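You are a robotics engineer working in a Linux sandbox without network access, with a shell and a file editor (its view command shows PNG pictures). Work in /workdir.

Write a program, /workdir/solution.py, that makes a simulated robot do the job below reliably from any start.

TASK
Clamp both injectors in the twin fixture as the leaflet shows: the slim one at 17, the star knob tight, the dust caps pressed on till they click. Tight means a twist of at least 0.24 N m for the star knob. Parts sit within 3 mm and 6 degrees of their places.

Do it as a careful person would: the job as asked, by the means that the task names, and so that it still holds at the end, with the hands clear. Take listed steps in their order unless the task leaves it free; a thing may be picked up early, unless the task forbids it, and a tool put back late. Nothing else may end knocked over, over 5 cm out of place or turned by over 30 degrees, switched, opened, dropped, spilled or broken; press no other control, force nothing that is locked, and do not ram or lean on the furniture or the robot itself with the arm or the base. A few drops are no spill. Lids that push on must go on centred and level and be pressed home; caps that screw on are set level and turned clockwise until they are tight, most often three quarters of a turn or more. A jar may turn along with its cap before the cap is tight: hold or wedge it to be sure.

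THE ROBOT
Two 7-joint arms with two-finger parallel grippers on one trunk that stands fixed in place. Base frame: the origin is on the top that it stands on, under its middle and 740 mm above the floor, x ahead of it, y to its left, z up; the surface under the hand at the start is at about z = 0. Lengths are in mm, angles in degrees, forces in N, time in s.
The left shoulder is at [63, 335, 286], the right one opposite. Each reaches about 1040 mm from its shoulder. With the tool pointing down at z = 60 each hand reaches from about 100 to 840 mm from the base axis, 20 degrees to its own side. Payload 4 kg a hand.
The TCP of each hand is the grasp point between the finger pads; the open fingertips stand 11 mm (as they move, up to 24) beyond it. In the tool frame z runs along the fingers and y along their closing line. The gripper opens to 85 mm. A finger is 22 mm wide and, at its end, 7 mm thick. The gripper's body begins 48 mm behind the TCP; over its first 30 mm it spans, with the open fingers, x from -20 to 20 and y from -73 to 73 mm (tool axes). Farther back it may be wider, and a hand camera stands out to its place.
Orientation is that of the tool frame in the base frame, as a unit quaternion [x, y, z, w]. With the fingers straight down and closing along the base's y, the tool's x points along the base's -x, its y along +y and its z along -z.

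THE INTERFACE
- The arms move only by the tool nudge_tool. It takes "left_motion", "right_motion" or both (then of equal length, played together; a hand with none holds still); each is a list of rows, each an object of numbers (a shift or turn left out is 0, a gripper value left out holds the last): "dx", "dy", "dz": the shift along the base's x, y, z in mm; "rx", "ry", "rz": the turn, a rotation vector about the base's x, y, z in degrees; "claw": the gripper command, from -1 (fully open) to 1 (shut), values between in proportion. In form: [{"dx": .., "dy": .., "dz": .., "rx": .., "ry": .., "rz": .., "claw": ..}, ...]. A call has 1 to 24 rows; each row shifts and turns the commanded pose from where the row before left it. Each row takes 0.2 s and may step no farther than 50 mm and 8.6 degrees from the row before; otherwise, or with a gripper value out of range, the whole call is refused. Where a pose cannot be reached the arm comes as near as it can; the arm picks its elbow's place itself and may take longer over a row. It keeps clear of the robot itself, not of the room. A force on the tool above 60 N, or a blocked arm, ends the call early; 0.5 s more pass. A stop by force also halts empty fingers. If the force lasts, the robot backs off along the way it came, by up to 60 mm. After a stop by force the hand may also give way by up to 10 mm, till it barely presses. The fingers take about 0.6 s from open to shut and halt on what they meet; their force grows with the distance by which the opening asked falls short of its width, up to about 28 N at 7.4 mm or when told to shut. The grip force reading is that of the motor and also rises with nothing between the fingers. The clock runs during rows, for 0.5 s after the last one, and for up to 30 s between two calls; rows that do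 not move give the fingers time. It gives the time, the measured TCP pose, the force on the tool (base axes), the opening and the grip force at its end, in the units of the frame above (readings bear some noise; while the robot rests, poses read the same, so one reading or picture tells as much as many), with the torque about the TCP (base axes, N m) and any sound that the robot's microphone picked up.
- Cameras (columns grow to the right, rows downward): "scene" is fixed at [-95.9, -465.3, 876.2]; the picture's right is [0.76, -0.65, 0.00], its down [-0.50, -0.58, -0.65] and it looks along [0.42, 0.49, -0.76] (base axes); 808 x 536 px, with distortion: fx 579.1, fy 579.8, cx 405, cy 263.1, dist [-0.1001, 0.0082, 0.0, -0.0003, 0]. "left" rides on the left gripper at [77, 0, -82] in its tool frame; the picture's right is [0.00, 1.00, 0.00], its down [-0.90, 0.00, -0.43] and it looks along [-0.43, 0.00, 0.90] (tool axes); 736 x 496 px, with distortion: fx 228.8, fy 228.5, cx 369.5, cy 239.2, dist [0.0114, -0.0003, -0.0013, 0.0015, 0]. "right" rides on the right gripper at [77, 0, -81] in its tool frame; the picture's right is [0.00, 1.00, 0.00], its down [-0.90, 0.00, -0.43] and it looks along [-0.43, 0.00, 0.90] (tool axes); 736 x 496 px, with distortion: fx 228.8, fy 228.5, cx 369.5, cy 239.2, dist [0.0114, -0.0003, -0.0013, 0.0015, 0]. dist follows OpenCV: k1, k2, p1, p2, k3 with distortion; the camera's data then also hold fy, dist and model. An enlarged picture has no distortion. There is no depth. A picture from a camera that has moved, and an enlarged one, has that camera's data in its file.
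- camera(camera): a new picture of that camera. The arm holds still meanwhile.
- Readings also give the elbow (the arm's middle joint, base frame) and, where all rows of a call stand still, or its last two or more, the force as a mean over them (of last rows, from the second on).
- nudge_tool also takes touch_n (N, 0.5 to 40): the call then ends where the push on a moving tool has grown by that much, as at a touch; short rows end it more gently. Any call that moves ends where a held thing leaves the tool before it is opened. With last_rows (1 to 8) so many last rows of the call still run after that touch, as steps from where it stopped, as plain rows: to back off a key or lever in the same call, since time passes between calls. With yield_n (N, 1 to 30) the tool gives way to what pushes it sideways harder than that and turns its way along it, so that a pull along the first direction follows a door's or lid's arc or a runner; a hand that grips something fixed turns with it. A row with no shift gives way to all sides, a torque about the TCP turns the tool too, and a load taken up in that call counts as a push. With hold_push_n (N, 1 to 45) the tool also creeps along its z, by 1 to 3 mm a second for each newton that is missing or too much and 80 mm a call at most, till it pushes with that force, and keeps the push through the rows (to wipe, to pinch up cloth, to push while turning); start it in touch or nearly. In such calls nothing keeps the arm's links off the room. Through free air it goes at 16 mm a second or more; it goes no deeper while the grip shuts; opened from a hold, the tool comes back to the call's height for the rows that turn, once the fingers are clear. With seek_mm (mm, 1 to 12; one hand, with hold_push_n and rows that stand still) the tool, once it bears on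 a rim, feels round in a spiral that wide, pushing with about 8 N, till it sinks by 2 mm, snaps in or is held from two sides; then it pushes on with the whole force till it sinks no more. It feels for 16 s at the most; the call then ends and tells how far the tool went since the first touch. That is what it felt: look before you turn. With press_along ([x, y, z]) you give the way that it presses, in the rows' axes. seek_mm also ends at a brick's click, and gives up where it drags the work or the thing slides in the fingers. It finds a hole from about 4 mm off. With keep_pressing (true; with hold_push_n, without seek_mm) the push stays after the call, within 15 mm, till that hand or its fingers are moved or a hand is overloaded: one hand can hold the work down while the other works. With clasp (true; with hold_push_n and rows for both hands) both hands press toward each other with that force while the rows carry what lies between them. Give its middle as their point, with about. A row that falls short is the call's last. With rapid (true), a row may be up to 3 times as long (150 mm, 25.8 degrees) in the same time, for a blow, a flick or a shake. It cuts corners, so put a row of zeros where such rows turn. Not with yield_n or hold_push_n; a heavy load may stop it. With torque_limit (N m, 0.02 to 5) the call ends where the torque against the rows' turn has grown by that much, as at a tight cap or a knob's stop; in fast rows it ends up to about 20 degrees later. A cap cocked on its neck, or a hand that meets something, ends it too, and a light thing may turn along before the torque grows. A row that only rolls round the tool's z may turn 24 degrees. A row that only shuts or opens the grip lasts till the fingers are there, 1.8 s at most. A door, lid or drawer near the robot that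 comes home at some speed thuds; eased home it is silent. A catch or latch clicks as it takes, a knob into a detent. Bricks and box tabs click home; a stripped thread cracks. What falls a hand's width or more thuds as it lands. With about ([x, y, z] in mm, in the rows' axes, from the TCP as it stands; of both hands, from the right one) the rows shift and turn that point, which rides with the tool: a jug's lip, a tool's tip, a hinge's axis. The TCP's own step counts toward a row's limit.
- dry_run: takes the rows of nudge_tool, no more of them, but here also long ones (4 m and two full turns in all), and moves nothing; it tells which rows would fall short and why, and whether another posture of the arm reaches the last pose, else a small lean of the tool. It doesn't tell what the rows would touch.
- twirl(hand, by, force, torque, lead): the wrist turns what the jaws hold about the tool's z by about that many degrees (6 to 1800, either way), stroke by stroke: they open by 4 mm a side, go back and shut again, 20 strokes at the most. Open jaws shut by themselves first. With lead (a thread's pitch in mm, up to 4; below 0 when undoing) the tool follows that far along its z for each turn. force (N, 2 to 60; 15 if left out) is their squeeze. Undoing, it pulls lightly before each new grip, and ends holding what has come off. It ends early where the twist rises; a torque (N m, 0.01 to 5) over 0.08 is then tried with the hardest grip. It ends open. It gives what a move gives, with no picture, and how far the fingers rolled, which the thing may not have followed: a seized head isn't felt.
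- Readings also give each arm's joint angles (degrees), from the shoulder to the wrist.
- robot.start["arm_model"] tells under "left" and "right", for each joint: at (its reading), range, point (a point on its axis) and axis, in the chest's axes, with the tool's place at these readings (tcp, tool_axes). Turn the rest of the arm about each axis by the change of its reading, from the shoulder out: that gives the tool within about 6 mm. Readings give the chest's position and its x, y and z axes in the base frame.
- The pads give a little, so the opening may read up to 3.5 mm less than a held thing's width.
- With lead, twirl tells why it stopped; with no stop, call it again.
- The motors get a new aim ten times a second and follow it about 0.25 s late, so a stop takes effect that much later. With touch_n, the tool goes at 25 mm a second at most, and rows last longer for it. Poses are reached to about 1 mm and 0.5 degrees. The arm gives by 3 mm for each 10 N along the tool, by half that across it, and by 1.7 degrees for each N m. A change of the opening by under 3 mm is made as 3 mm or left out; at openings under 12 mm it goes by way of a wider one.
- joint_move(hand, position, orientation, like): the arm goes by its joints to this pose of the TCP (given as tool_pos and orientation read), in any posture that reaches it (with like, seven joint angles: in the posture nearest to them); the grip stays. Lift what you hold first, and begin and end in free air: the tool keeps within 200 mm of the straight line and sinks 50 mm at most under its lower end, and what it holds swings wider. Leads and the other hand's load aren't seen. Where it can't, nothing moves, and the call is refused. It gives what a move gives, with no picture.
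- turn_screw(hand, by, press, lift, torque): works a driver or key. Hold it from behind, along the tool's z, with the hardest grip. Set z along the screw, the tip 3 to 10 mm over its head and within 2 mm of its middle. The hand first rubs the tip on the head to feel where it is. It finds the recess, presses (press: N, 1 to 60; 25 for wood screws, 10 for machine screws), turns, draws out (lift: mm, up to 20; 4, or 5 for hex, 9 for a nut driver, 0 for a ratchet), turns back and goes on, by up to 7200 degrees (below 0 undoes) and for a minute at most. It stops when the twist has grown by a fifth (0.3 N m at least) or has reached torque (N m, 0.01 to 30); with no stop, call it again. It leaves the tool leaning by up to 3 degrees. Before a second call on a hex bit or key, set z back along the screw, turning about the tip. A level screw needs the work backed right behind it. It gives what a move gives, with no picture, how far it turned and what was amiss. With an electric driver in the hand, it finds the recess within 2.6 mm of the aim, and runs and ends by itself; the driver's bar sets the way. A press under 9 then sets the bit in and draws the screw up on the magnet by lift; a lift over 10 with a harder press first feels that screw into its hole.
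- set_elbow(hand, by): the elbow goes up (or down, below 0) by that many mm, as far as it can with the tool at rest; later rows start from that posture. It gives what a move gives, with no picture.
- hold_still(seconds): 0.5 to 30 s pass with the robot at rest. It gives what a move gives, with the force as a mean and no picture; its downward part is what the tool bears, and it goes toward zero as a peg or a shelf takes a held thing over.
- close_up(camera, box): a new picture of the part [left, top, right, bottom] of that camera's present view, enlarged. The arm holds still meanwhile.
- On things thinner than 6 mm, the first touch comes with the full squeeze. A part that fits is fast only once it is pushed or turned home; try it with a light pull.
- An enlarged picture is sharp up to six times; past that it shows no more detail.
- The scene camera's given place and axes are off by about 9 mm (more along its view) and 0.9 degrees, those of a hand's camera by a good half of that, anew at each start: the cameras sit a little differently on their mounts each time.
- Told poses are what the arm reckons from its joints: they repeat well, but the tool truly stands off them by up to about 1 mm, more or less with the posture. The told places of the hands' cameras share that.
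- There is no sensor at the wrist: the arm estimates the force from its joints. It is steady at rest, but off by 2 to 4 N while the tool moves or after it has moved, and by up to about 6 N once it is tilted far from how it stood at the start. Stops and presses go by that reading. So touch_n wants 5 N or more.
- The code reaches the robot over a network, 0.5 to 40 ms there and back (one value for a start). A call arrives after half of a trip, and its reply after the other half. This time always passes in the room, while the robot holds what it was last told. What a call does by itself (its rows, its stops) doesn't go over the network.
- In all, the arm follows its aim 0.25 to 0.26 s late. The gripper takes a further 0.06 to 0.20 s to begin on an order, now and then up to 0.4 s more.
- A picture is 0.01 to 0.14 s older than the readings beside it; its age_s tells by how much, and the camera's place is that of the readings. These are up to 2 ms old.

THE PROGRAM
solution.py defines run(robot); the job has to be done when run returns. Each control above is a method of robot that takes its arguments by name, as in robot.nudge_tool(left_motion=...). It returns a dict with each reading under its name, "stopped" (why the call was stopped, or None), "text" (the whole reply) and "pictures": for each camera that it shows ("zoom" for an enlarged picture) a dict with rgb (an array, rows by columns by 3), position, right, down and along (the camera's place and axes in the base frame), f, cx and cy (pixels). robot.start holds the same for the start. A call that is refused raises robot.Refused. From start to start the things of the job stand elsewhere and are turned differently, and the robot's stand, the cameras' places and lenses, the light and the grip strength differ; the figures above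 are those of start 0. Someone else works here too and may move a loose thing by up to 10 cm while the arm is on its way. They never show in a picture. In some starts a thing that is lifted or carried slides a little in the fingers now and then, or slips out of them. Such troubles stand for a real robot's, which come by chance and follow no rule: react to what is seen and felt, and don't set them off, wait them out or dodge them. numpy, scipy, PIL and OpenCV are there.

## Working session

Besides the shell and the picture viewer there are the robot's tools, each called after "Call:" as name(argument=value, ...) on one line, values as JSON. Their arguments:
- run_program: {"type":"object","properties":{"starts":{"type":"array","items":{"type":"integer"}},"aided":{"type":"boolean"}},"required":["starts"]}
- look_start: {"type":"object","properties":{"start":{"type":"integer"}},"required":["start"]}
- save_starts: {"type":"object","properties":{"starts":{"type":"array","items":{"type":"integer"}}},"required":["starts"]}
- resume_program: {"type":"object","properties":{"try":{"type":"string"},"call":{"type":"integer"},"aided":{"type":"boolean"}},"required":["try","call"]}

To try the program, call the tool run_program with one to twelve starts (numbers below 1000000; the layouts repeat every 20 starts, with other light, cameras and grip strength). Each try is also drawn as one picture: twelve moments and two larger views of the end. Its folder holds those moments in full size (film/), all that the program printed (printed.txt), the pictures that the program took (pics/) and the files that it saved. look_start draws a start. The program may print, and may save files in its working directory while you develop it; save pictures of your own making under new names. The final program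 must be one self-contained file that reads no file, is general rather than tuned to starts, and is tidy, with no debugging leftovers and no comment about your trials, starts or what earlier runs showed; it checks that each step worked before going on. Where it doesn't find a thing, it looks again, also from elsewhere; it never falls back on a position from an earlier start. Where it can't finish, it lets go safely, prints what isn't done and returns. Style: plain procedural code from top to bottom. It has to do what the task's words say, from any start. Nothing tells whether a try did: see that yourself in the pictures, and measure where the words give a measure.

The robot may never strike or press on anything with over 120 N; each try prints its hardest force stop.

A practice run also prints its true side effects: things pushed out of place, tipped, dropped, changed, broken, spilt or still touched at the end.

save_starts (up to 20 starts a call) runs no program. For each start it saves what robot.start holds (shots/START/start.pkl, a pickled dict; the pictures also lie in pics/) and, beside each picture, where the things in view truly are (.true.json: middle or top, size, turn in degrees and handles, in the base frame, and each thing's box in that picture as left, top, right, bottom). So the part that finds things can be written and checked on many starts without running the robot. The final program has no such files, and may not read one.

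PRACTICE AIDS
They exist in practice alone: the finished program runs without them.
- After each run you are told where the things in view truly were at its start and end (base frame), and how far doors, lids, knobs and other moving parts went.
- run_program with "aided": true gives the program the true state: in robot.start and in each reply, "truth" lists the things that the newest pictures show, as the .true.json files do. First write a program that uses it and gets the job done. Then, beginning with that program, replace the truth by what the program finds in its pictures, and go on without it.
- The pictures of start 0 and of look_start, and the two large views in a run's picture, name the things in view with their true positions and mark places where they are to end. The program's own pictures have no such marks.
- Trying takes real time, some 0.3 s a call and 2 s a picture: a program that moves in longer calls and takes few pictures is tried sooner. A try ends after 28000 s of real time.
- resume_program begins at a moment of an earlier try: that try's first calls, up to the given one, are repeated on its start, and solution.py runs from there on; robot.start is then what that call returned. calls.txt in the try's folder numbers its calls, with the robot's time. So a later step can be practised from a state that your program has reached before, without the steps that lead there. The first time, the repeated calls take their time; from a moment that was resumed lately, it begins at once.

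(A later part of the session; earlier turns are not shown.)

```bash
AT_17, AT_21, AT_STUD = BORE_OFFSET, -BORE_OFFSET, 0.0
PLACE_NAMES = {AT_17: "at 17", AT_21: "at 21", AT_STUD: "on the stud"}
STEPS = [("chamber", AT_17), ("chamber", AT_21), ("ring", AT_17), ("ring", AT_21),
         ("narrow sleeve", AT_17), ("wide sleeve", AT_21), ("slim injector", AT_17), ("thick injector", AT_21),
         ("bridge", AT_STUD), ("washer", AT_STUD), ("knob", AT_STUD), ("cap", AT_17), ("cap", AT_21)]
HOLDERS = {
    "rack": {"parts": [("slim injector", 34, 4), ("thick injector", -34, 4)], "look": ("grey", 45, 124, 48),
             "yaws": [end + extra for end in (0, 180) for extra in (-6, -3, 0, 3, 6)]},
    "rest": {"parts": [("bridge", 0, 13)], "look": PARTS["bridge"]["look"], "yaws": (-6, -3, 0, 3, 6)},
    "perch": {"parts": [("washer", 0, 12)], "look": ("grey", 7, 44, 38), "yaws": range(0, 180, 12)},
}
HOLDER_OF = {part: kind for kind, holder in HOLDERS.items() for part, _, _ in holder["parts"]}
KNOB_YAWS = range(0, 51, 6)
THREAD_DEPTH = 9.0


def seat_pose(job, hand, kind, place):
    return compose(job["fixture"][hand], standing(place, 0, PARTS[kind]["seat"]))


def middle_of(kind, pose):
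    return to_world(pose, PARTS[kind]["length"] / 2 * UP)


def resting(kind, axes, point):
    """The pose with the given axes that has a part's middle over a point and its lowest edge at that height."""
    pose = (point - middle_of(kind, (np.zeros(3), axes)), axes)
    return shifted(pose, (point[2] - corners_of(kind, pose)[:, 2].min()) * UP)


def is_level(pose):
    return min(lean_of(pose), 180 - lean_of(pose)) < 6


def count_of(job, kind):
    return sum(thing["kind"] == kind for thing in job["things"])


def forget(job, thing):
    job["things"] = [other for other in job["things"] if other is not thing]


# ---------------------------------------------------------------- taking stock

def free_cells(job):
    """The cells of the table where nothing known stands."""
    return widened(height_map(items_of(job) + [ROBOT, (WALL, job["wall"])]), 6) == 0


def brightness(views, pose):
    """How light the upper body of a standing injector looks."""
    spots = to_world(pose, np.outer(np.arange(56, 82, 2), UP))
    return np.mean([sample(view["log"], project(view, spots)).mean() for view in best_views(views, spots[0])])


def spot_things(job, views, wanted):
    """Adds the best match in wide views for each wanted kind of holder or standing part to the known things."""
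    found, free = [], free_cells(job)
    for kind in set(wanted):
        if kind in HOLDERS:
            holder = HOLDERS[kind]
            shape = join(SHAPES[kind], *[placed(SHAPES[part], x, z) for part, x, z in holder["parts"]])
            matches = candidates(views, shape, holder["look"], free, 7, holder["yaws"])
        else:
            matches = candidates(views, SHAPES[kind], PARTS[kind]["look"], free, 5, KNOB_YAWS if kind == "knob" else (0,))
        found += [(score + 0.3 * (kind in ("rest", "rack")), kind, pose) for score, pose in matches if score > 0.7]
    wanted = list(wanted)
    for _, kind, pose in sorted(found, key=lambda entry: -entry[0]):
        if kind in wanted and height_at(free_cells(job), pose[0]):
            wanted.remove(kind)
            if kind == "rack" and np.less(*[brightness(views, compose(pose, standing(x, 0, 4))) for x in (34, -34)]):
                pose = compose(pose, standing(0, 0, 0, 180))
            job["things"].append({"kind": kind, "pose": pose})
            for part, x, z in HOLDERS.get(kind, {}).get("parts", []):
                if not count_of(job, part):
                    job["things"].append({"kind": part, "pose": compose(pose, standing(x, 0, z))})


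def take_stock(job, views):
    """Maps the table from the wide views: the job's things, other things, and the bare spots."""
    note_furniture(job, views, job["fixture"]["left"])
    spot_things(job, views, [*HOLDERS, *[kind for kind, _ in STEPS if kind not in HOLDER_OF]])
    for view in views:
        view["fields"]["other"] = unexplained(view, "covered", items_of(job) + [ROBOT])
    other = (colour_map(views, "other", 0) > 0.8) & (widened(height_map([ROBOT]), 60) == 0)
    job["clutter"] = ndimage.binary_opening(other, iterations=2) * np.float32(70)
    job["bare"] = ndimage.binary_closing(colour_map(views, "bare", 0) > 0.5, iterations=2)


E
cat > dev/src/g_measure.py <<'E'
# ---------------------------------------------------------------- measuring a part from close by

def screens_for(job, thing):
    return [item for item in items_of(job, thing) if np.linalg.norm((item[1][0] - thing["pose"][0])[:2]) < 200]


def likeness(view, kind, pose, screens=()):
    """How well a view shows a part at a pose, by its edges. It is 0 where the part's colour is missing."""
    edges = outline(view, SHAPES[kind], pose, screens)
    if len(edges) < 20:
        return 0.0
    coloured = cv2.dilate(colour_mask(view, PARTS[kind]["look"][0]), np.ones((9, 9)))
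    share = sample(coloured, project(view, to_world(pose, edges[:, :3]))).mean()
    return agreement([view], SHAPES[kind], pose, screens)[0] * (share > 0.25)


def turned(kind, pose, axes):
    """A part's pose after a turn about its middle."""
    middle = middle_of(kind, pose)
    return middle + axes @ (pose[0] - middle), axes @ pose[1]


def fit_resting(view, kind, pose, span, screens, settled=True):
    """Fits a part within span of a pose, as (score, pose). An unsettled part may also lean or lie higher."""
    free_yaw = kind == "bridge" or not is_level(pose)
    poses = [turned(kind, pose, turn(z=yaw)) for yaw in ((-6, -4, -2, 0, 2, 4, 6) if free_yaw else (0,))]
    if kind == "knob":
        poses = [compose(other, standing(0, 0, 0, yaw)) for other in poses[::3] for yaw in KNOB_YAWS]
    pose = search([view], SHAPES[kind], poses, grid((span, span, 0), 0.8), 0.8, screens)
    lean = 3.0 if not settled else 1.0 if "injector" in kind or not is_level(pose) else 0.0
    doubts = (2, 2, 0.7 if settled else 2, lean, lean, 3 * (free_yaw or kind == "knob"))
    pose = refine([view], SHAPES[kind], pose, doubts, 0.9 if settled else 1.6, screens)
    return likeness(view, kind, pose, screens), pose


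def measure_resting(job, hand, thing, span, least=0.42):
    """Looks closely for a part within span of where it should be, and keeps its pose if it is there."""
    kind, pose = thing["kind"], thing["pose"]
    view, screens = take_picture(job, hand, corners_of(kind, pose, span + 4)), screens_for(job, thing)
    on_table = corners_of(kind, pose)[:, 2].min() < 2 and min(abs(lean_of(pose) - lean) for lean in PARTS[kind]["leans"]) < 2
    fits = [fit_resting(view, kind, pose, span, screens, on_table or "fell" not in thing)]
    if "fell" in thing and kind in ("chamber", "cap"):
        score, reverse = fit_resting(view, kind, turned(kind, pose, turn(*(180 * pose[1][:, 1]))), span, screens)
        fits.append((score - 0.02, reverse))
    score, pose = best_of(fits)
    if score > least:
        thing["pose"] = pose
    return score > least


def measure_held(view, thing):
    """Finds how a part lies in the fingers, where it may have slid or swung. Tells whether it is there."""
    kind, tool = thing["kind"], view["tool"]
    shape, before = SHAPES[kind], compose(tool, thing["in_hand"])
    pivot = (fingertip(PARTS[kind]["width"]) - 8) * UP
    swings = [turn(y=angle) for angle in (-4, 4, -8, 8, -13, 13, -19, 19)] + [turn(x=angle) for angle in (-9, 9)]
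    swung = [compose(tool, compose((pivot - swing @ pivot, swing), thing["in_hand"])) for swing in swings]
    level = np.c_[np.cross(tool[1][:, 1], UP), tool[1][:, 1], UP]
    reach = 6 + PARTS[kind]["length"] / 10
    falls, slides = [grid((span, 0.8, reach), 0.8, level) - (reach - 5) * UP for span in (0.8, 9)]
    spin = 2.0 if kind == "knob" else 0.7 if kind == "bridge" else 0.0
    fits = []
    for surprise, pose in ((0, before), (0.02, search([view], shape, [before], falls, 0.8)),
                           (0.07, search([view], shape, [before], slides, 0.8)),
                           (0.13, search([view], shape, swung, slides, 0.8))):
        pose = refine([view], shape, pose, (1.2, 1, 1.2, 0.5, 1, spin), 1.2, axes=tool[1])
        fits.append((agreement([view], shape, pose)[0] - surprise, pose))
    pose = best_of(fits)[1]
    if agreement([view], shape, pose)[0] < 0.4:
        return False
    thing["in_hand"] = compose(inverse(tool), pose)
    return True


def measure_target(job, view, thing, place):
    """The seat's pose, corrected by what the view shows of the part or the fixture that it lies on."""
    hand, host = view["hand"], PARTS[thing["kind"]]["host"]
    if host == "injector":
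        host = "slim injector" if place == AT_17 else "thick injector"
    guess = job["fixture"][hand] if host == "fixture" else seat_pose(job, hand, host, place)
    screens = [(SHAPES[other["kind"]], other["pose"]) for other in job["things"]
               if other["kind"] != host and ("seated" in other or other["kind"] == "fixture")]
    screens.append((SHAPES[thing["kind"]], compose(view["tool"], thing["in_hand"])))
    pose = search([view], SHAPES[host], [guess], grid((1.5, 1.5, 0), 0.5), 0.5, screens)
    pose = refine([view], SHAPES[host], pose, (0.7, 0.7, 0, 0, 0, 0), 0.7, screens)
    score, count = agreement([view], SHAPES[host], pose, screens)
    return shifted(seat_pose(job, hand, thing["kind"], place), (pose[0] - guess[0]) * (score > 0.4 and count > 30))


def is_seated(job, hand, thing, place):
    """Looks whether a part that was let go sits in its seat."""
    kind, seat = thing["kind"], seat_pose(job, hand, thing["kind"], place)
    thing["pose"] = seat
    view = take_picture(job, hand, corners_of(kind, seat, 6))
    shape, screens = SHAPES[kind], screens_for(job, thing)
    poses = [compose(seat, standing(0, 0, 0, yaw)) for yaw in (KNOB_YAWS if kind == "knob" else (0,))]
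    pose = search([view], shape, poses, grid((1, 1, 8), 0.5), 0.5, screens)
    pose = refine([view], shape, pose, (0.5, 0.5, 2, 1, 1, 3 * (kind in ("knob", "bridge"))), 0.7, screens)
    return likeness(view, kind, pose, screens) > 0.42 and abs(pose[0][2] - seat[0][2]) < 4


# ---------------------------------------------------------------- looking for a part that has gone

def lose(job, thing, near):
    """Notes that a part is no longer where it was, and round which point to look for it."""
    forget(job, thing)
    job["lost"].append({"kind": thing["kind"], "pose": thing["pose"], "near": np.r_[near[:2], 0.0], "looks": 0})


def ground_point(view, pixel, heights):
    """Where the ray through a pixel first meets a height map."""
    ray = view["camera"][1] @ unit(np.r_[pixel - view["centre"], view["f"]])
    points = view["camera"][0] + np.outer(np.arange(60, 800, 2.0), ray)
    below = points[:, 2] < height_at(heights, points)
    return points[below.argmax()] if below.any() else None


def suspects(job, view, lost):
    """The places of patches in a wide view that have a lost part's colour and about its size, nearest first."""
    part = PARTS[lost["kind"]]
    colour, _, length, width = part["look"]
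    items = [(SHAPES[thing["kind"]], thing["pose"]) for thing in job["things"]
             if colour in ("black", "covered") or thing["kind"] not in ("fixture", *HOLDERS)]
    mask = cv2.morphologyEx(unexplained(view, colour, items + [ROBOT]).astype(np.uint8), cv2.MORPH_CLOSE, np.ones((5, 5)))
    _, _, stats, middles = cv2.connectedComponentsWithStats(cv2.morphologyEx(mask, cv2.MORPH_OPEN, np.ones((2, 2))))
    heights = height_map(items_of(job)) + min(part["length"], part["width"]) / 2
    points = []
    for area, pixel in zip(stats[1:, cv2.CC_STAT_AREA], middles[1:]):
        point = ground_point(view, pixel, heights)
        if point is not None and unit(view["camera"][0] - point)[2] > 0.55 and point[0] < job["wall"][0][0]:
            if 0.1 < area / scale_at(view, point) ** 2 / (max(length, part["length"]) * width) < 3:
                points.append(point)
    return sorted(points, key=lambda point: np.linalg.norm(point - lost["near"]))[:4]


def hiding_places(job, view, lost):
    """Points all over the fixture and the holders, where a dark or bare metal part doesn't stand out."""
    heights = height_map([(SHAPES[thing["kind"]], thing["pose"]) for thing in job["things"]
                          if thing["kind"] in ("fixture", *HOLDERS)])
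    points = TABLE + ndimage.minimum_filter(heights, 5)[..., None] * UP
    points = points[::12, ::12][widened(heights, 15)[::12, ::12] > 0]
    points = points[(np.linalg.norm(points - lost["near"], axis=1) < 220) & is_seen(view, points)]
    return sorted(points, key=lambda point: np.linalg.norm(point - lost["near"]))


def examine(job, hand, kind, point):
    """The best fit of a part near a point, however it may rest or lean there, as (score, pose)."""
    part, shape = PARTS[kind], SHAPES[kind]
    size = max(part["length"], part["look"][2])
    span, step = 14 + size / 5, 1.2 + size / 90
    view = take_picture(job, hand, point + grid((span + size / 2, span + size / 2, 0), span + size / 2))
    screens = screens_for(job, {"pose": (point, LEVEL)})
    support = ndimage.minimum_filter(height_map(screens), 3)
    leans = [(lean, 0.0) for lean in part["leans"]]
    if widened(support, size / 2 + span)[tuple(table_cells(point))] > 0:
        odd = {"bridge": (4, 8, 13, 19, 26), "ring": (18, 40, 65), "washer": (18, 40, 65)}.get(
            kind, (50, 62, 72, 80, 97, 106, 117) if "injector" in kind else (16, 35, 55, 73, 107, 125, 145, 164))
        leans += [(lean, 0.08) for lean in odd]
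    fits = []
    for lean, surprise in leans:
        spins = np.arange(0, 360, min(20, 600 / size)) if lean % 180 or kind == "bridge" else [0]
        tries = []
        for yaw in KNOB_YAWS if kind == "knob" and not lean % 180 else spins:
            pose = resting(kind, turn(z=yaw) @ turn(y=lean), np.r_[point[:2], height_at(support, point)])
            shifts, corners = grid((span, span, 0), step), corners_of(kind, pose)[::9]
            under = corners[corners[:, 2] < np.median(corners[:, 2]) + 3] + shifts[:, None]
            shifts[:, 2] = np.maximum((height_at(support, under) - under[..., 2]).max(1), -height_at(support, point))
            tries.append(best_shift([view], shape, pose, shifts, step, screens))
        fits += [(score - surprise, surprise, pose) for score, pose in sorted(tries, key=lambda entry: -entry[0])[:2]]
    refined = []
    for _, surprise, pose in sorted(fits, key=lambda entry: -entry[0])[:6]:
        score, pose = fit_resting(view, kind, pose, 2.4, screens, not surprise)
        refined.append((score - surprise, pose))
    return best_of(refined)


def find_lost(job, hand, lost, thorough):
    """Looks for a lost part from where the hand is: in a seat, where it stood, and wherever it may have landed."""
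    kind, view = lost["kind"], take_picture(job, hand)
    thing = {"kind": kind, "pose": lost["pose"]}
    taken = [other.get("seated") for other in job["things"] if other["kind"] == kind]
    places = [place for other, place in STEPS if other.split()[-1] == kind.split()[-1] and place not in taken]
    seats = [(place, shifted(seat_pose(job, hand, kind, place), THREAD_DEPTH * (kind == "knob") * UP)) for place in places]
    for place, pose in seats + [(None, lost["pose"])]:
        if pose is not None and np.linalg.norm((pose[0] - lost["near"])[:2]) < 70:
            thing["pose"] = pose
            if measure_resting(job, hand, thing, 2.4, 0.55):
                if (kind, place) in STEPS and kind not in ("knob", "cap") and is_seated(job, hand, thing, place):
                    thing["seated"] = place
                return thing
    points = suspects(job, view, lost)
    if thorough and PARTS[kind]["look"][0] in ("black", "covered"):
        points += hiding_places(job, view, lost)
    for point in points:
        score, pose = examine(job, hand, kind, point)
        if score > 0.52:
            return {"kind": kind, "pose": pose, "fell": True}
    return None


def lookouts(job, point):
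    """Three (hand, pose) pairs from which a camera looks down on a point from different sides."""
    hand = min(SHOULDERS, key=lambda side: np.linalg.norm(point - SHOULDERS[side]) + 200 * (side in job["parked"]))
    maps, points, poses = obstacle_maps(job), hand_points(FULLY_OPEN), []
    bearing, distance = heading(point - SHOULDERS[hand]), np.linalg.norm((point - SHOULDERS[hand])[:2])
    for twist, swing, out in ((180, 0, -50), (130, 12, 60), (230, -12, -140)):
        choices = [arm_pose(hand, (radius, bearing + swing, 300, twist, 0, 0))
                   for radius in np.clip(distance + out - np.arange(0, 200, 40), 280, 540)]
        poses += [(hand, pose) for pose in choices if room(maps, points, pose) >= 15][:1]
    return poses


def look_again(job, lost):
    """Looks for a lost part near where it was last seen and, the next time, all over the table."""
    stops = lookouts(job, lost["near"])
    if lost["looks"]:
        stops += sorted([survey_stop(*stop) for stop in SURVEY], key=lambda stop: np.linalg.norm(stop[1][0] - lost["near"]))
    lost["looks"] += 1
    for number, (hand, pose) in enumerate(stops):
        make_way_for(job, hand)
        set_opening(job, hand, FULLY_OPEN)
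        travel(job, hand, pose)
        thing = find_lost(job, hand, lost, lost["looks"] > 1 and number < 3)
        if thing:
            job["lost"] = [other for other in job["lost"] if other is not lost]
            job["clutter"] *= widened(height_map([(SHAPES[thing["kind"]], thing["pose"])]), 15) == 0
            job["things"].append(thing)
            return


def look_for_holder(job, kind):
    """Surveys the table again for the holder of a part, which may have been moved with it."""
    holder = HOLDER_OF[kind]
    before = job["things"]
    job["things"] = [thing for thing in before
                     if "seated" in thing or "fell" in thing or holder not in (thing["kind"], HOLDER_OF.get(thing["kind"]))]
    spot_things(job, [survey_view(job, *stop) for stop in SURVEY], [holder])
    if count_of(job, holder):
        job["lost"] = [lost for lost in job["lost"] if HOLDER_OF.get(lost["kind"]) != holder]
        job["clutter"] *= widened(height_map(items_of(job)), 15) == 0
    else:
        job["things"] = before


E
cat > dev/src/h_plan.py <<'E'
# ---------------------------------------------------------------- planning a carry
# A part that can't go straight to its seat is first stood on a bare spot. One that lies is taken with the tool tilted
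# toward its top and turned upright by a quarter turn; one that is upside down is laid on its side first.

HOVER = 60.0
SPARE_OPENING = 16.0
TILTS = (0, -10, -17, -23, -29, -35, -41, 15, 30, 50, 56, 62)


def lowest_tip(kind, tool):
    """The height of the fingertips' lowest corner."""
    return to_world(tool, fingertip(PARTS[kind]["width"]) * UP)[2] - 11 * abs(tool[1][2, 0])


def kept_above(kind, tool, height):
    return shifted(tool, max(0.0, height - lowest_tip(kind, tool)) * UP)


def grip_yaw(kind, pose):
    """The yaw, or its opposite, that a grip must have, or None where any will do."""
    if kind == "bridge":
        return heading(pose[1][:, 0])
    return None if is_level(pose) else heading(pose[1][:, 2])


def grip_pose(kind, pose, yaw, tilt, lift):
    """The tool's pose for taking a part, with the pads lifted from their best place by some mm."""
    part = PARTS[kind]
    if grip_yaw(kind, pose) is not None:
        yaw += (grip_yaw(kind, pose) - yaw + 90) % 180 - 90
    axes = pointing(yaw, tilt)
    held_at = to_world(pose, part["grip" if lean_of(pose) < 30 else "middle"] * UP)
    tool = (held_at - axes[:, 2] * (fingertip(part["width"]) - 10), axes)
    return shifted(kept_above(kind, tool, 1.0 if kind == "washer" else 2.5), lift * UP)


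def overlap(kind, pose, tool):
    """How deep within the pads the part's gripped stretch reaches."""
    part = PARTS[kind]
    line = to_local(tool, to_world(pose, np.outer(np.linspace(min(part["middle"], part["length"]) - 4, part["length"], 12), UP)))
    return np.minimum(fingertip(part["width"]) - line[:, 2], 11 - abs(line[:, 0])).max()


def pose_cost(hand, tool, maps, points):
    cost = max(strain(hand, tool), strain(hand, shifted(tool, (HOVER + 40) * UP)))
    margin = room(maps, points, tool) if cost < np.inf else 0
    return cost + 60 / margin if margin else np.inf


def pick_choices(job, kind, pose, maps, tilts=TILTS):
    """For each hand and tilt, up to two good ways to take a part that rests at a pose."""
    width, picks = PARTS[kind]["width"], []
    points, fixed = hand_points(width, width + SPARE_OPENING), grip_yaw(kind, pose)
    yaws = heading(pose[1][:, 0]) + np.arange(0, 360, 10) if fixed is None else (fixed, fixed + 180)
    for hand, tilt in itertools.product(SHOULDERS, tilts):
        found = []
        for lift in (0, 3.5, 7):
            for yaw in () if found else yaws:
                tool = grip_pose(kind, pose, yaw, tilt, lift)
                cost = pose_cost(hand, tool, maps, points) + 4 * lift + 0.7 * abs(tilt) * is_level(pose)
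                if cost < np.inf and (not lift or overlap(kind, pose, tool) > 3):
                    cost += sum(25 for other in job["tried"] if np.linalg.norm(other[0] - tool[0]) < 15
                                and np.linalg.norm(turn_vector(other[1] @ tool[1].T)) < 25)
                    found.append({"cost": cost + 3 * (hand in job["parked"]), "hand": hand, "grip": (yaw, tilt, lift),
                                  "pick": tool, "in_hand": compose(inverse(tool), pose), "lean": lean_of(pose, yaw)})
        picks += sorted(found, key=lambda pick: pick["cost"])[::3][:2]
    return picks


def end_choices(job, kind, pick, lean, point, floor, maps):
    """The plans that bring a picked part to a point with a given lean, best first."""
    tilt = (pick["grip"][1] - pick["lean"] + lean + 180) % 360 - 180
    width, plans = PARTS[kind]["width"], []
    if min(TILTS) - 1 < tilt < max(TILTS) + 1:
        points, first = hand_points(width, width + SPARE_OPENING), heading(job["fixture"]["left"][1][:, 0])
        for yaw in first + np.arange(0, 360, 180 if kind == "bridge" and point[2] else 10):
            target = resting(kind, pointing(yaw, tilt) @ pick["in_hand"][1], point)
            tool = kept_above(kind, compose(target, inverse(pick["in_hand"])), floor + 3)
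            cost = pose_cost(pick["hand"], tool, maps, points)
            if cost < np.inf:
                plans.append(dict(pick, cost=pick["cost"] + cost + 0.1 * max(tilt, 0), end=tool, target=target))
    return sorted(plans, key=lambda plan: plan["cost"])


def free_spots(job, near):
    """Some roomy bare places, well apart and nearest first, where a hand can take a part from straight above."""
    clear = ndimage.distance_transform_edt(free_cells(job) & job["bare"]) * CELL
    spots, chosen = TABLE[::6, ::6][clear[::6, ::6] > 42], []
    for spot in sorted(spots, key=lambda spot: np.linalg.norm(spot - near) - 4 * min(height_at(clear, spot), 80)):
        in_reach = any(300 < np.linalg.norm((spot - shoulder)[:2]) < 600 for shoulder in SHOULDERS.values())
        if in_reach and len(chosen) < 8 and all(np.linalg.norm(spot - other) > 80 for other in chosen):
            chosen.append(spot)
    return chosen


def plans_to_seat(job, thing, place, picks, maps):
    kind, part = thing["kind"], PARTS[thing["kind"]]
    return [dict(plan, target=None) for pick in picks if abs(pick["grip"][1] - pick["lean"]) < part["tilt"]
            and (not pick["grip"][2] or "rim" not in part)
            for plan in end_choices(job, kind, pick, 0, seat_pose(job, pick["hand"], kind, place)[0],
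                                    part.get("rim", 0), maps)[::4][:2]]


def plans_to_stand(job, thing, place, picks, maps):
    kind, plans = thing["kind"], []
    spots = free_spots(job, thing["pose"][0]) if "injector" not in kind else []
    for pick in sorted(picks, key=lambda pick: pick["cost"]):
        options = (end_choices(job, kind, pick, 0, spot, 0, maps)[::4][:2] for spot in spots if len(plans) < 24)
        plans += next(filter(None, options), [])
    return plans


def plans_to_lie(job, thing, place, picks, maps):
    """The plans that lay a part on its side such that it can be turned upright from there."""
    kind, plans = thing["kind"], []
    side = [lean for lean in PARTS[kind]["leans"] if lean % 180][:1] if lean_of(thing["pose"]) > 30 else []
    spots, steep = free_spots(job, thing["pose"][0]), (-35, -41, 50, 56)
    for pick, lean, spot in itertools.product(sorted(picks, key=lambda pick: pick["cost"]), side + [-x for x in side], spots):
        if sum(plan["hand"] == pick["hand"] for plan in plans) < 10:
            options = []
            for plan in end_choices(job, kind, pick, lean, spot, 0, maps)[::3]:
                costs = [following["cost"] for following in pick_choices(job, kind, plan["target"], maps, steep)
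                         if min(TILTS) <= following["grip"][1] - following["lean"] <= max(TILTS)]
                options += [dict(plan, cost=plan["cost"] + min(costs) - 4 * len(costs))] if costs else []
            plans += sorted(options, key=lambda plan: plan["cost"])[:1]
    return plans


def plan_carry(job, thing, place):
    """Chooses a hand, its grip, and where the part goes next. The robot confirms that the arm can do it."""
    kind = thing["kind"]
    hosts = [other for other in job["things"] if other.get("seated") == place and kind != "ring"
             and other["kind"].endswith(PARTS[kind]["host"])]
    maps = obstacle_maps(job, thing, *hosts)
    picks = pick_choices(job, kind, thing["pose"], maps)
    for planner in (plans_to_seat, plans_to_stand, plans_to_lie):
        plans = sorted(planner(job, thing, place, picks, maps), key=lambda plan: plan["cost"])
        for hand in dict.fromkeys(plan["hand"] for plan in plans):
            make_way_for(job, hand)
            for plan in [plan for plan in plans if plan["hand"] == hand][:14]:
                if can_visit(job, hand, [plan["pick"], plan["end"]]):
                    job["tried"].append(plan["pick"])
                    return plan
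    return None


E
cat > dev/src/i_work.py <<'E'
# ---------------------------------------------------------------- handling a part

TOUCH = 7.0


def held_pose(job, hand):
    return compose(tool_pose(job, hand), job["held"]["in_hand"])


def is_holding(job, hand):
    """Tells by the opening whether the part is still in the fingers, and notes it as lost if not."""
    thing = job["held"]
    if thing and ("left the tool" in job["now"]["text"] or abs(opening(job, hand) - PARTS[thing["kind"]]["width"]) > 3):
        lose(job, thing, middle_of(thing["kind"], held_pose(job, hand)))
        job["held"] = None
        set_opening(job, hand, PARTS[thing["kind"]]["width"] + SPARE_OPENING)
    return job["held"] is not None


def let_go(job, hand, height):
    set_opening(job, hand, PARTS[job["held"]["kind"]]["width"] + 10)
    job["held"] = None
    rise(job, hand, height, 20)


def lift_off(thing):
    """How far a part has to rise straight before it is free."""
    return 56 if "injector" in thing["kind"] and is_level(thing["pose"]) else 15


def pick_up(job, plan, thing):
    """Takes a part as planned, if it is still where the plan has it."""
    hand, kind, expected = plan["hand"], thing["kind"], thing["pose"]
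    set_opening(job, hand, PARTS[kind]["width"] + SPARE_OPENING)
    if not travel(job, hand, shifted(plan["pick"], HOVER * UP)):
        return False
    if not measure_resting(job, hand, thing, 12):
        lose(job, thing, middle_of(kind, expected))
        return False
    if np.linalg.norm(thing["pose"][0] - expected[0]) > 7 or is_level(thing["pose"]) != is_level(expected):
        job["tried"].pop()
        return False
    goal = grip_pose(kind, thing["pose"], *plan["grip"])
    glide(job, hand, shifted(goal, (HOVER - 10) * UP))
    glide(job, hand, goal, 5, touch_n=9)
    if tool_pose(job, hand)[0][2] > goal[0][2] + 3 or not measure_resting(job, hand, thing, 4):
        rise(job, hand, HOVER)
        return False
    settle(job, hand, grip_pose(kind, thing["pose"], *plan["grip"]))
    set_opening(job, hand, 0)
    job["held"] = thing
    thing["in_hand"] = compose(inverse(tool_pose(job, hand)), thing["pose"])
    if not is_holding(job, hand):
        rise(job, hand, HOVER)
        return False
    rise(job, hand, lift_off(thing), 8)
    return is_holding(job, hand)


def carrying_pose(job, hand, target):
    """The tool's pose, turned as little as can be, that brings the held part to a target pose."""
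    axes, tool = held_pose(job, hand)[1], tool_pose(job, hand)
    righting = turn(*(unit(np.cross(axes[:, 2], target[1][:, 2])) * angle_between(axes[:, 2], target[1][:, 2])))
    if job["held"]["kind"] == "bridge":
        righting = turn(z=(heading(target[1][:, 0]) - heading(axes[:, 0]) + 90) % 180 - 90) @ righting
    return target[0] - righting @ tool[1] @ job["held"]["in_hand"][0], righting @ tool[1]


def set_down(job, hand, end, target):
    """Carries the held part to where it is to rest, lowers it until it touches, and lets go."""
    thing = job["held"]
    kind, height = thing["kind"], lift_off(dict(thing, pose=target)) + 20
    arrived = travel(job, hand, shifted(end, height * UP))
    if not (is_holding(job, hand) and arrived):
        return
    measure_held(take_picture(job, hand, corners_of(kind, held_pose(job, hand), 10)), thing)
    goal = kept_above(kind, carrying_pose(job, hand, target), 0)
    for pose, step, options in ((shifted(goal, (height - 10) * UP), 10, {}), (shifted(goal, -5 * UP), 3, {"touch_n": TOUCH})):
        glide(job, hand, pose, step, **options)
        if not is_holding(job, hand):
            return
    thing["pose"] = target
    let_go(job, hand, HOVER)


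def line_up(job, hand, place):
    """Measures the held part and its seat, and returns the seat's pose once the part hangs straight over it."""
    thing = job["held"]
    kind, part = thing["kind"], PARTS[thing["kind"]]
    for _ in range(4):
        over = held_pose(job, hand)
        mouth = np.r_[over[0][:2], part["mouth"] - 10] + grid((25, 25, 0), 25)
        view = take_picture(job, hand, np.r_[corners_of(kind, over, 8), corners_of(kind, shifted(over, -15 * UP)), mouth])
        if not measure_held(view, thing):
            return None
        target = measure_target(job, view, thing, place)
        goal = carrying_pose(job, hand, shifted(target, (part["mouth"] + 30 - part["seat"]) * UP))
        change = compose(inverse(tool_pose(job, hand)), goal)
        if np.linalg.norm(turn_vector(change[1])) < 2.5 and np.linalg.norm(change[0]) < 6:
            return target
        glide(job, hand, goal, 10)
        if not is_holding(job, hand):
            return None
    return None


def lower_into_seat(job, hand, place):
    """Lowers the held part until it touches, and tells whether that is at the height of its seat."""
    kind = job["held"]["kind"]
    part = PARTS[kind]
    for attempt in range(4):
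        target = line_up(job, hand, place)
        if target is None:
            return False
        seated = carrying_pose(job, hand, shifted(target, THREAD_DEPTH * (kind == "knob") * UP))
        home = kept_above(kind, seated, part.get("rim", 0))
        above = shifted(carrying_pose(job, hand, target), (part["mouth"] + 4 - part["seat"]) * UP)
        glide(job, hand, shifted(above, 6 * UP), 10)
        glide(job, hand, above, 5, touch_n=TOUCH)
        settle(job, hand, above)
        for push in (TOUCH, 14.0, None)[:2 + (attempt > 0)]:
            if not is_holding(job, hand):
                return False
            if push:
                glide(job, hand, shifted(home, -4 * UP), 3, touch_n=push)
            else:
                feel_for_hole(job, hand)
            if tool_pose(job, hand)[0][2] < home[0][2] + (3.0 if kind == "cap" else 1.6):
                return is_holding(job, hand)
        glide(job, hand, shifted(above, 26 * UP), 8)
        if not is_holding(job, hand):
            return False
    return False


def feel_for_hole(job, hand):
    """Lets the held part, which bears on a rim, feel round for the way in."""
    job["now"] = job["robot"].nudge_tool(**{hand + "_motion": [{}, {}]}, hold_push_n=10, seek_mm=4, press_along=[0, 0, -1])


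def press_cap(job, hand):
    """Pushes the held cap on until it clicks."""
    for _ in range(4):
        if "snap" in job["heard"] or not is_holding(job, hand):
            break
        glide(job, hand, shifted(tool_pose(job, hand), -5 * UP), 1, touch_n=16)
    return "snap" in job["heard"]


def tighten_knob(job, hand):
    """Turns the knob down its thread until the twist is well over what counts as tight."""
    for _ in range(6):
        job["now"] = job["robot"].twirl(hand=hand, by=720, force=15, torque=0.4, lead=1.5)
        if "torque asked" in job["now"]["text"]:
            return True
    return False


def fit_part(job, plan, place):
    """Carries the held part to its seat, puts it in, and checks it there."""
    hand, thing = plan["hand"], job["held"]
    kind = thing["kind"]
    height = PARTS[kind]["mouth"] + 30 - compose(plan["end"], thing["in_hand"])[0][2]
    arrived = travel(job, hand, shifted(plan["end"], height * UP))
    job["heard"] = ""
    if not (is_holding(job, hand) and arrived and lower_into_seat(job, hand, place)):
        return
    fast = press_cap(job, hand) if kind == "cap" else tighten_knob(job, hand) if kind == "knob" else True
    if job["held"]:
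        let_go(job, hand, 50)
        if is_seated(job, hand, thing, place) and fast:
            thing["seated"] = place
        else:
            lose(job, thing, thing["pose"][0])


# ---------------------------------------------------------------- the job

def loose_parts(job, kind):
    return [thing for thing in job["things"] if thing["kind"] == kind and "seated" not in thing]


def is_done(job, kind, place):
    return any(thing["kind"] == kind and thing.get("seated") == place for thing in job["things"])


def find_what_is_missing(job, kind):
    """Looks near by for each part that has just gone, and everywhere if the needed kind isn't at hand."""
    for lost in [lost for lost in job["lost"] if not lost["looks"]]:
        look_again(job, lost)
    if not loose_parts(job, kind) and count_of(job, kind) < sum(other == kind for other, _ in STEPS):
        if kind in HOLDER_OF and not any(lost["kind"] == kind and lost["looks"] % 2 for lost in job["lost"]):
            look_for_holder(job, kind)
        if not loose_parts(job, kind):
            if not any(lost["kind"] == kind for lost in job["lost"]):
                job["lost"].append({"kind": kind, "pose": None, "near": job["fixture"]["left"][0], "looks": 1})
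            look_again(job, next(lost for lost in job["lost"] if lost["kind"] == kind))


def do_step(job, kind, place):
    """Gets one part into its seat, in as many carries as that takes."""
    misses = 0
    for _ in range(24):
        find_what_is_missing(job, kind)
        if is_done(job, kind, place) or misses > 2 or job["held"]:
            break
        options = ((thing, plan_carry(job, thing, place)) for thing in loose_parts(job, kind))
        thing, plan = next((option for option in options if option[1]), (None, None))
        if plan is None:
            misses += 1
            for thing in loose_parts(job, kind):
                lose(job, thing, middle_of(kind, thing["pose"]))
        elif pick_up(job, plan, thing):
            if plan["target"] is None:
                fit_part(job, plan, place)
            else:
                set_down(job, plan["hand"], plan["end"], plan["target"])
            if job["held"]:
                set_down(job, plan["hand"], plan["pick"], thing["pose"])
            if is_done(job, kind, place):
                break
    return is_done(job, kind, place)


E
rm dev/src/g_work.py
cat > dev/src/z_run.py <<'E'
def new_job(robot):
    """Everything that is known about the robot and the table."""
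    lenses = {hand: {"f": picture["f"], "centre": np.array([picture["cx"], picture["cy"]]),
                     "size": np.array(picture["rgb"].shape[1::-1]), "bias": np.zeros(3), "errors": np.zeros(7)}
              for hand, picture in robot.start["pictures"].items() if hand in SHOULDERS}
    return {"robot": robot, "now": robot.start, "heard": "", "parked": set(), "lenses": lenses, "fixture": {},
            "things": [], "held": None, "lost": [], "tried": [], "wall": standing(TABLE[..., 0].max(), 0),
            "clutter": np.zeros(TABLE.shape[:2], np.float32)}


def work_through(job, steps):
    while steps and do_step(job, *steps[0]):
        steps.pop(0)


def run(robot):
    job = new_job(robot)
    views = get_bearings(job)
    left = list(STEPS)
    if views:
        take_stock(job, views)
        work_through(job, left)
    print("Not done:", left)
E
python3 - <<'E'
p='/workdir/dev/src/e_look.py'; s=open(p).read()
a=s.index('def survey_view'); b=s.index('def note_furniture')
s=s[:a]+'''def survey_stop(hand, x, y):
    yaw = 180 + np.clip(heading(np.array([x, y]) - SHOULDERS[hand][:2]), -40, 40) * (x < 200)
    return hand, (np.array([x, y, 340.0]), pointing(yaw))


def go_to_look(job, hand, pose):
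    make_way_for(job, hand)
    if opening(job, hand) < FULLY_OPEN - 3:
        set_opening(job, hand, FULLY_OPEN)
    travel(job, hand, pose)


def survey_view(job, hand, x, y):
    go_to_look(job, *survey_stop(hand, x, y))
    return take_picture(job, hand)


'''+s[b:]
s=s.replace('''take_posture(job, "left", (np.array([*SURVEY[0][1:], 340.0]), pointing(180)))''','''take_posture(job, *survey_stop(*SURVEY[0]))''')
open(p,'w').write(s)
p='/workdir/dev/src/g_measure.py'; s=open(p).read()
s=s.replace('''        make_way_for(job, hand)
        set_opening(job, hand, FULLY_OPEN)
        travel(job, hand, pose)
''','''        go_to_look(job, hand, pose)
''')
open(p,'w').write(s)
p='/workdir/dev/src/d_arm.py'; s=open(p).read()
s=s.replace('''    job["heard"] = ""
    for first''','''    for first''')
open(p,'w').write(s)
E
cat > /tmp/t.py <<'E'
exec(open('/workdir/dev/vt.py').read())
# colour share and agreement of all logged fits with the new shapes
import collections
R=collections.defaultdict(list)
for d in sorted(glob.glob('/workdir/runs/017_*')):
    fits=pickle.load(open(d+'/fits.pkl','rb')); T={}
    for n in (1,12): v=lv(d,n); T[v['hand']]=table_colour(v)
    for f in fits:
        if f[1] in('measure_standing','is_seated') and f[4][0]>.45:
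            v=lv(d,f[0]); v['table']=T[v['hand']]; sc=[(SHAPES[a],b) for a,b in f[5] if a]; kind=f[2]
            e=outline(v,SHAPES[kind],f[3],sc); col=cv2.dilate(colour_mask(v,PARTS[kind]['look'][0]),np.ones((9,9)))
            R[kind,f[1][:4]].append((sample(col,project(v,to_world(f[3],e[:,:3]))).mean(),agreement([v],SHAPES[kind],f[3],sc)[0],f[4][0]))
for k,x in sorted(R.items()): x=np.array(x); print(k,len(x),'share min',x[:,0].min().round(2),'agree min/mean',x[:,1].min().round(2),x[:,1].mean().round(2),'was',x[:,2].mean().round(2))
E
python3 /tmp/t.py
```

```text
('bridge', 'is_s') 8 share min 0.99 agree min/mean 0.86 0.87 was 0.87
('bridge', 'meas') 16 share min 0.99 agree min/mean 0.83 0.86 was 0.86
('cap', 'is_s') 13 share min 1.0 agree min/mean 0.79 0.83 was 0.83
('cap', 'meas') 29 share min 1.0 agree min/mean 0.78 0.86 was 0.86
('chamber', 'is_s') 17 share min 0.96 agree min/mean 0.77 0.82 was 0.88
('chamber', 'meas') 39 share min 0.85 agree min/mean 0.8 0.84 was 0.88
('knob', 'is_s') 7 share min 0.9 agree min/mean 0.62 0.69 was 0.69
('knob', 'meas') 14 share min 0.96 agree min/mean 0.62 0.66 was 0.66
('narrow sleeve', 'is_s') 8 share min 0.98 agree min/mean 0.84 0.88 was 0.88
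('narrow sleeve', 'meas') 16 share min 0.92 agree min/mean 0.82 0.86 was 0.86
('ring', 'is_s') 16 share min 0.28 agree min/mean 0.75 0.83 was 0.83
('ring', 'meas') 46 share min 1.0 agree min/mean 0.73 0.86 was 0.86
('slim injector', 'is_s') 8 share min 0.99 agree min/mean 0.58 0.62 was 0.62
('slim injector', 'meas') 16 share min 0.97 agree min/mean 0.54 0.67 was 0.67
('thick injector', 'is_s') 8 share min 0.99 agree min/mean 0.66 0.7 was 0.7
('thick injector', 'meas') 16 share min 0.99 agree min/mean 0.61 0.73 was 0.73
('washer', 'is_s') 7 share min 0.99 agree min/mean 0.88 0.9 was 0.89
('washer', 'meas') 14 share min 1.0 agree min/mean 0.68 0.77 was 0.76
('wide sleeve', 'is_s') 8 share min 0.98 agree min/mean 0.81 0.86 was 0.86
('wide sleeve', 'meas') 16 share min 1.0 agree min/mean 0.82 0.87 was 0.87
```

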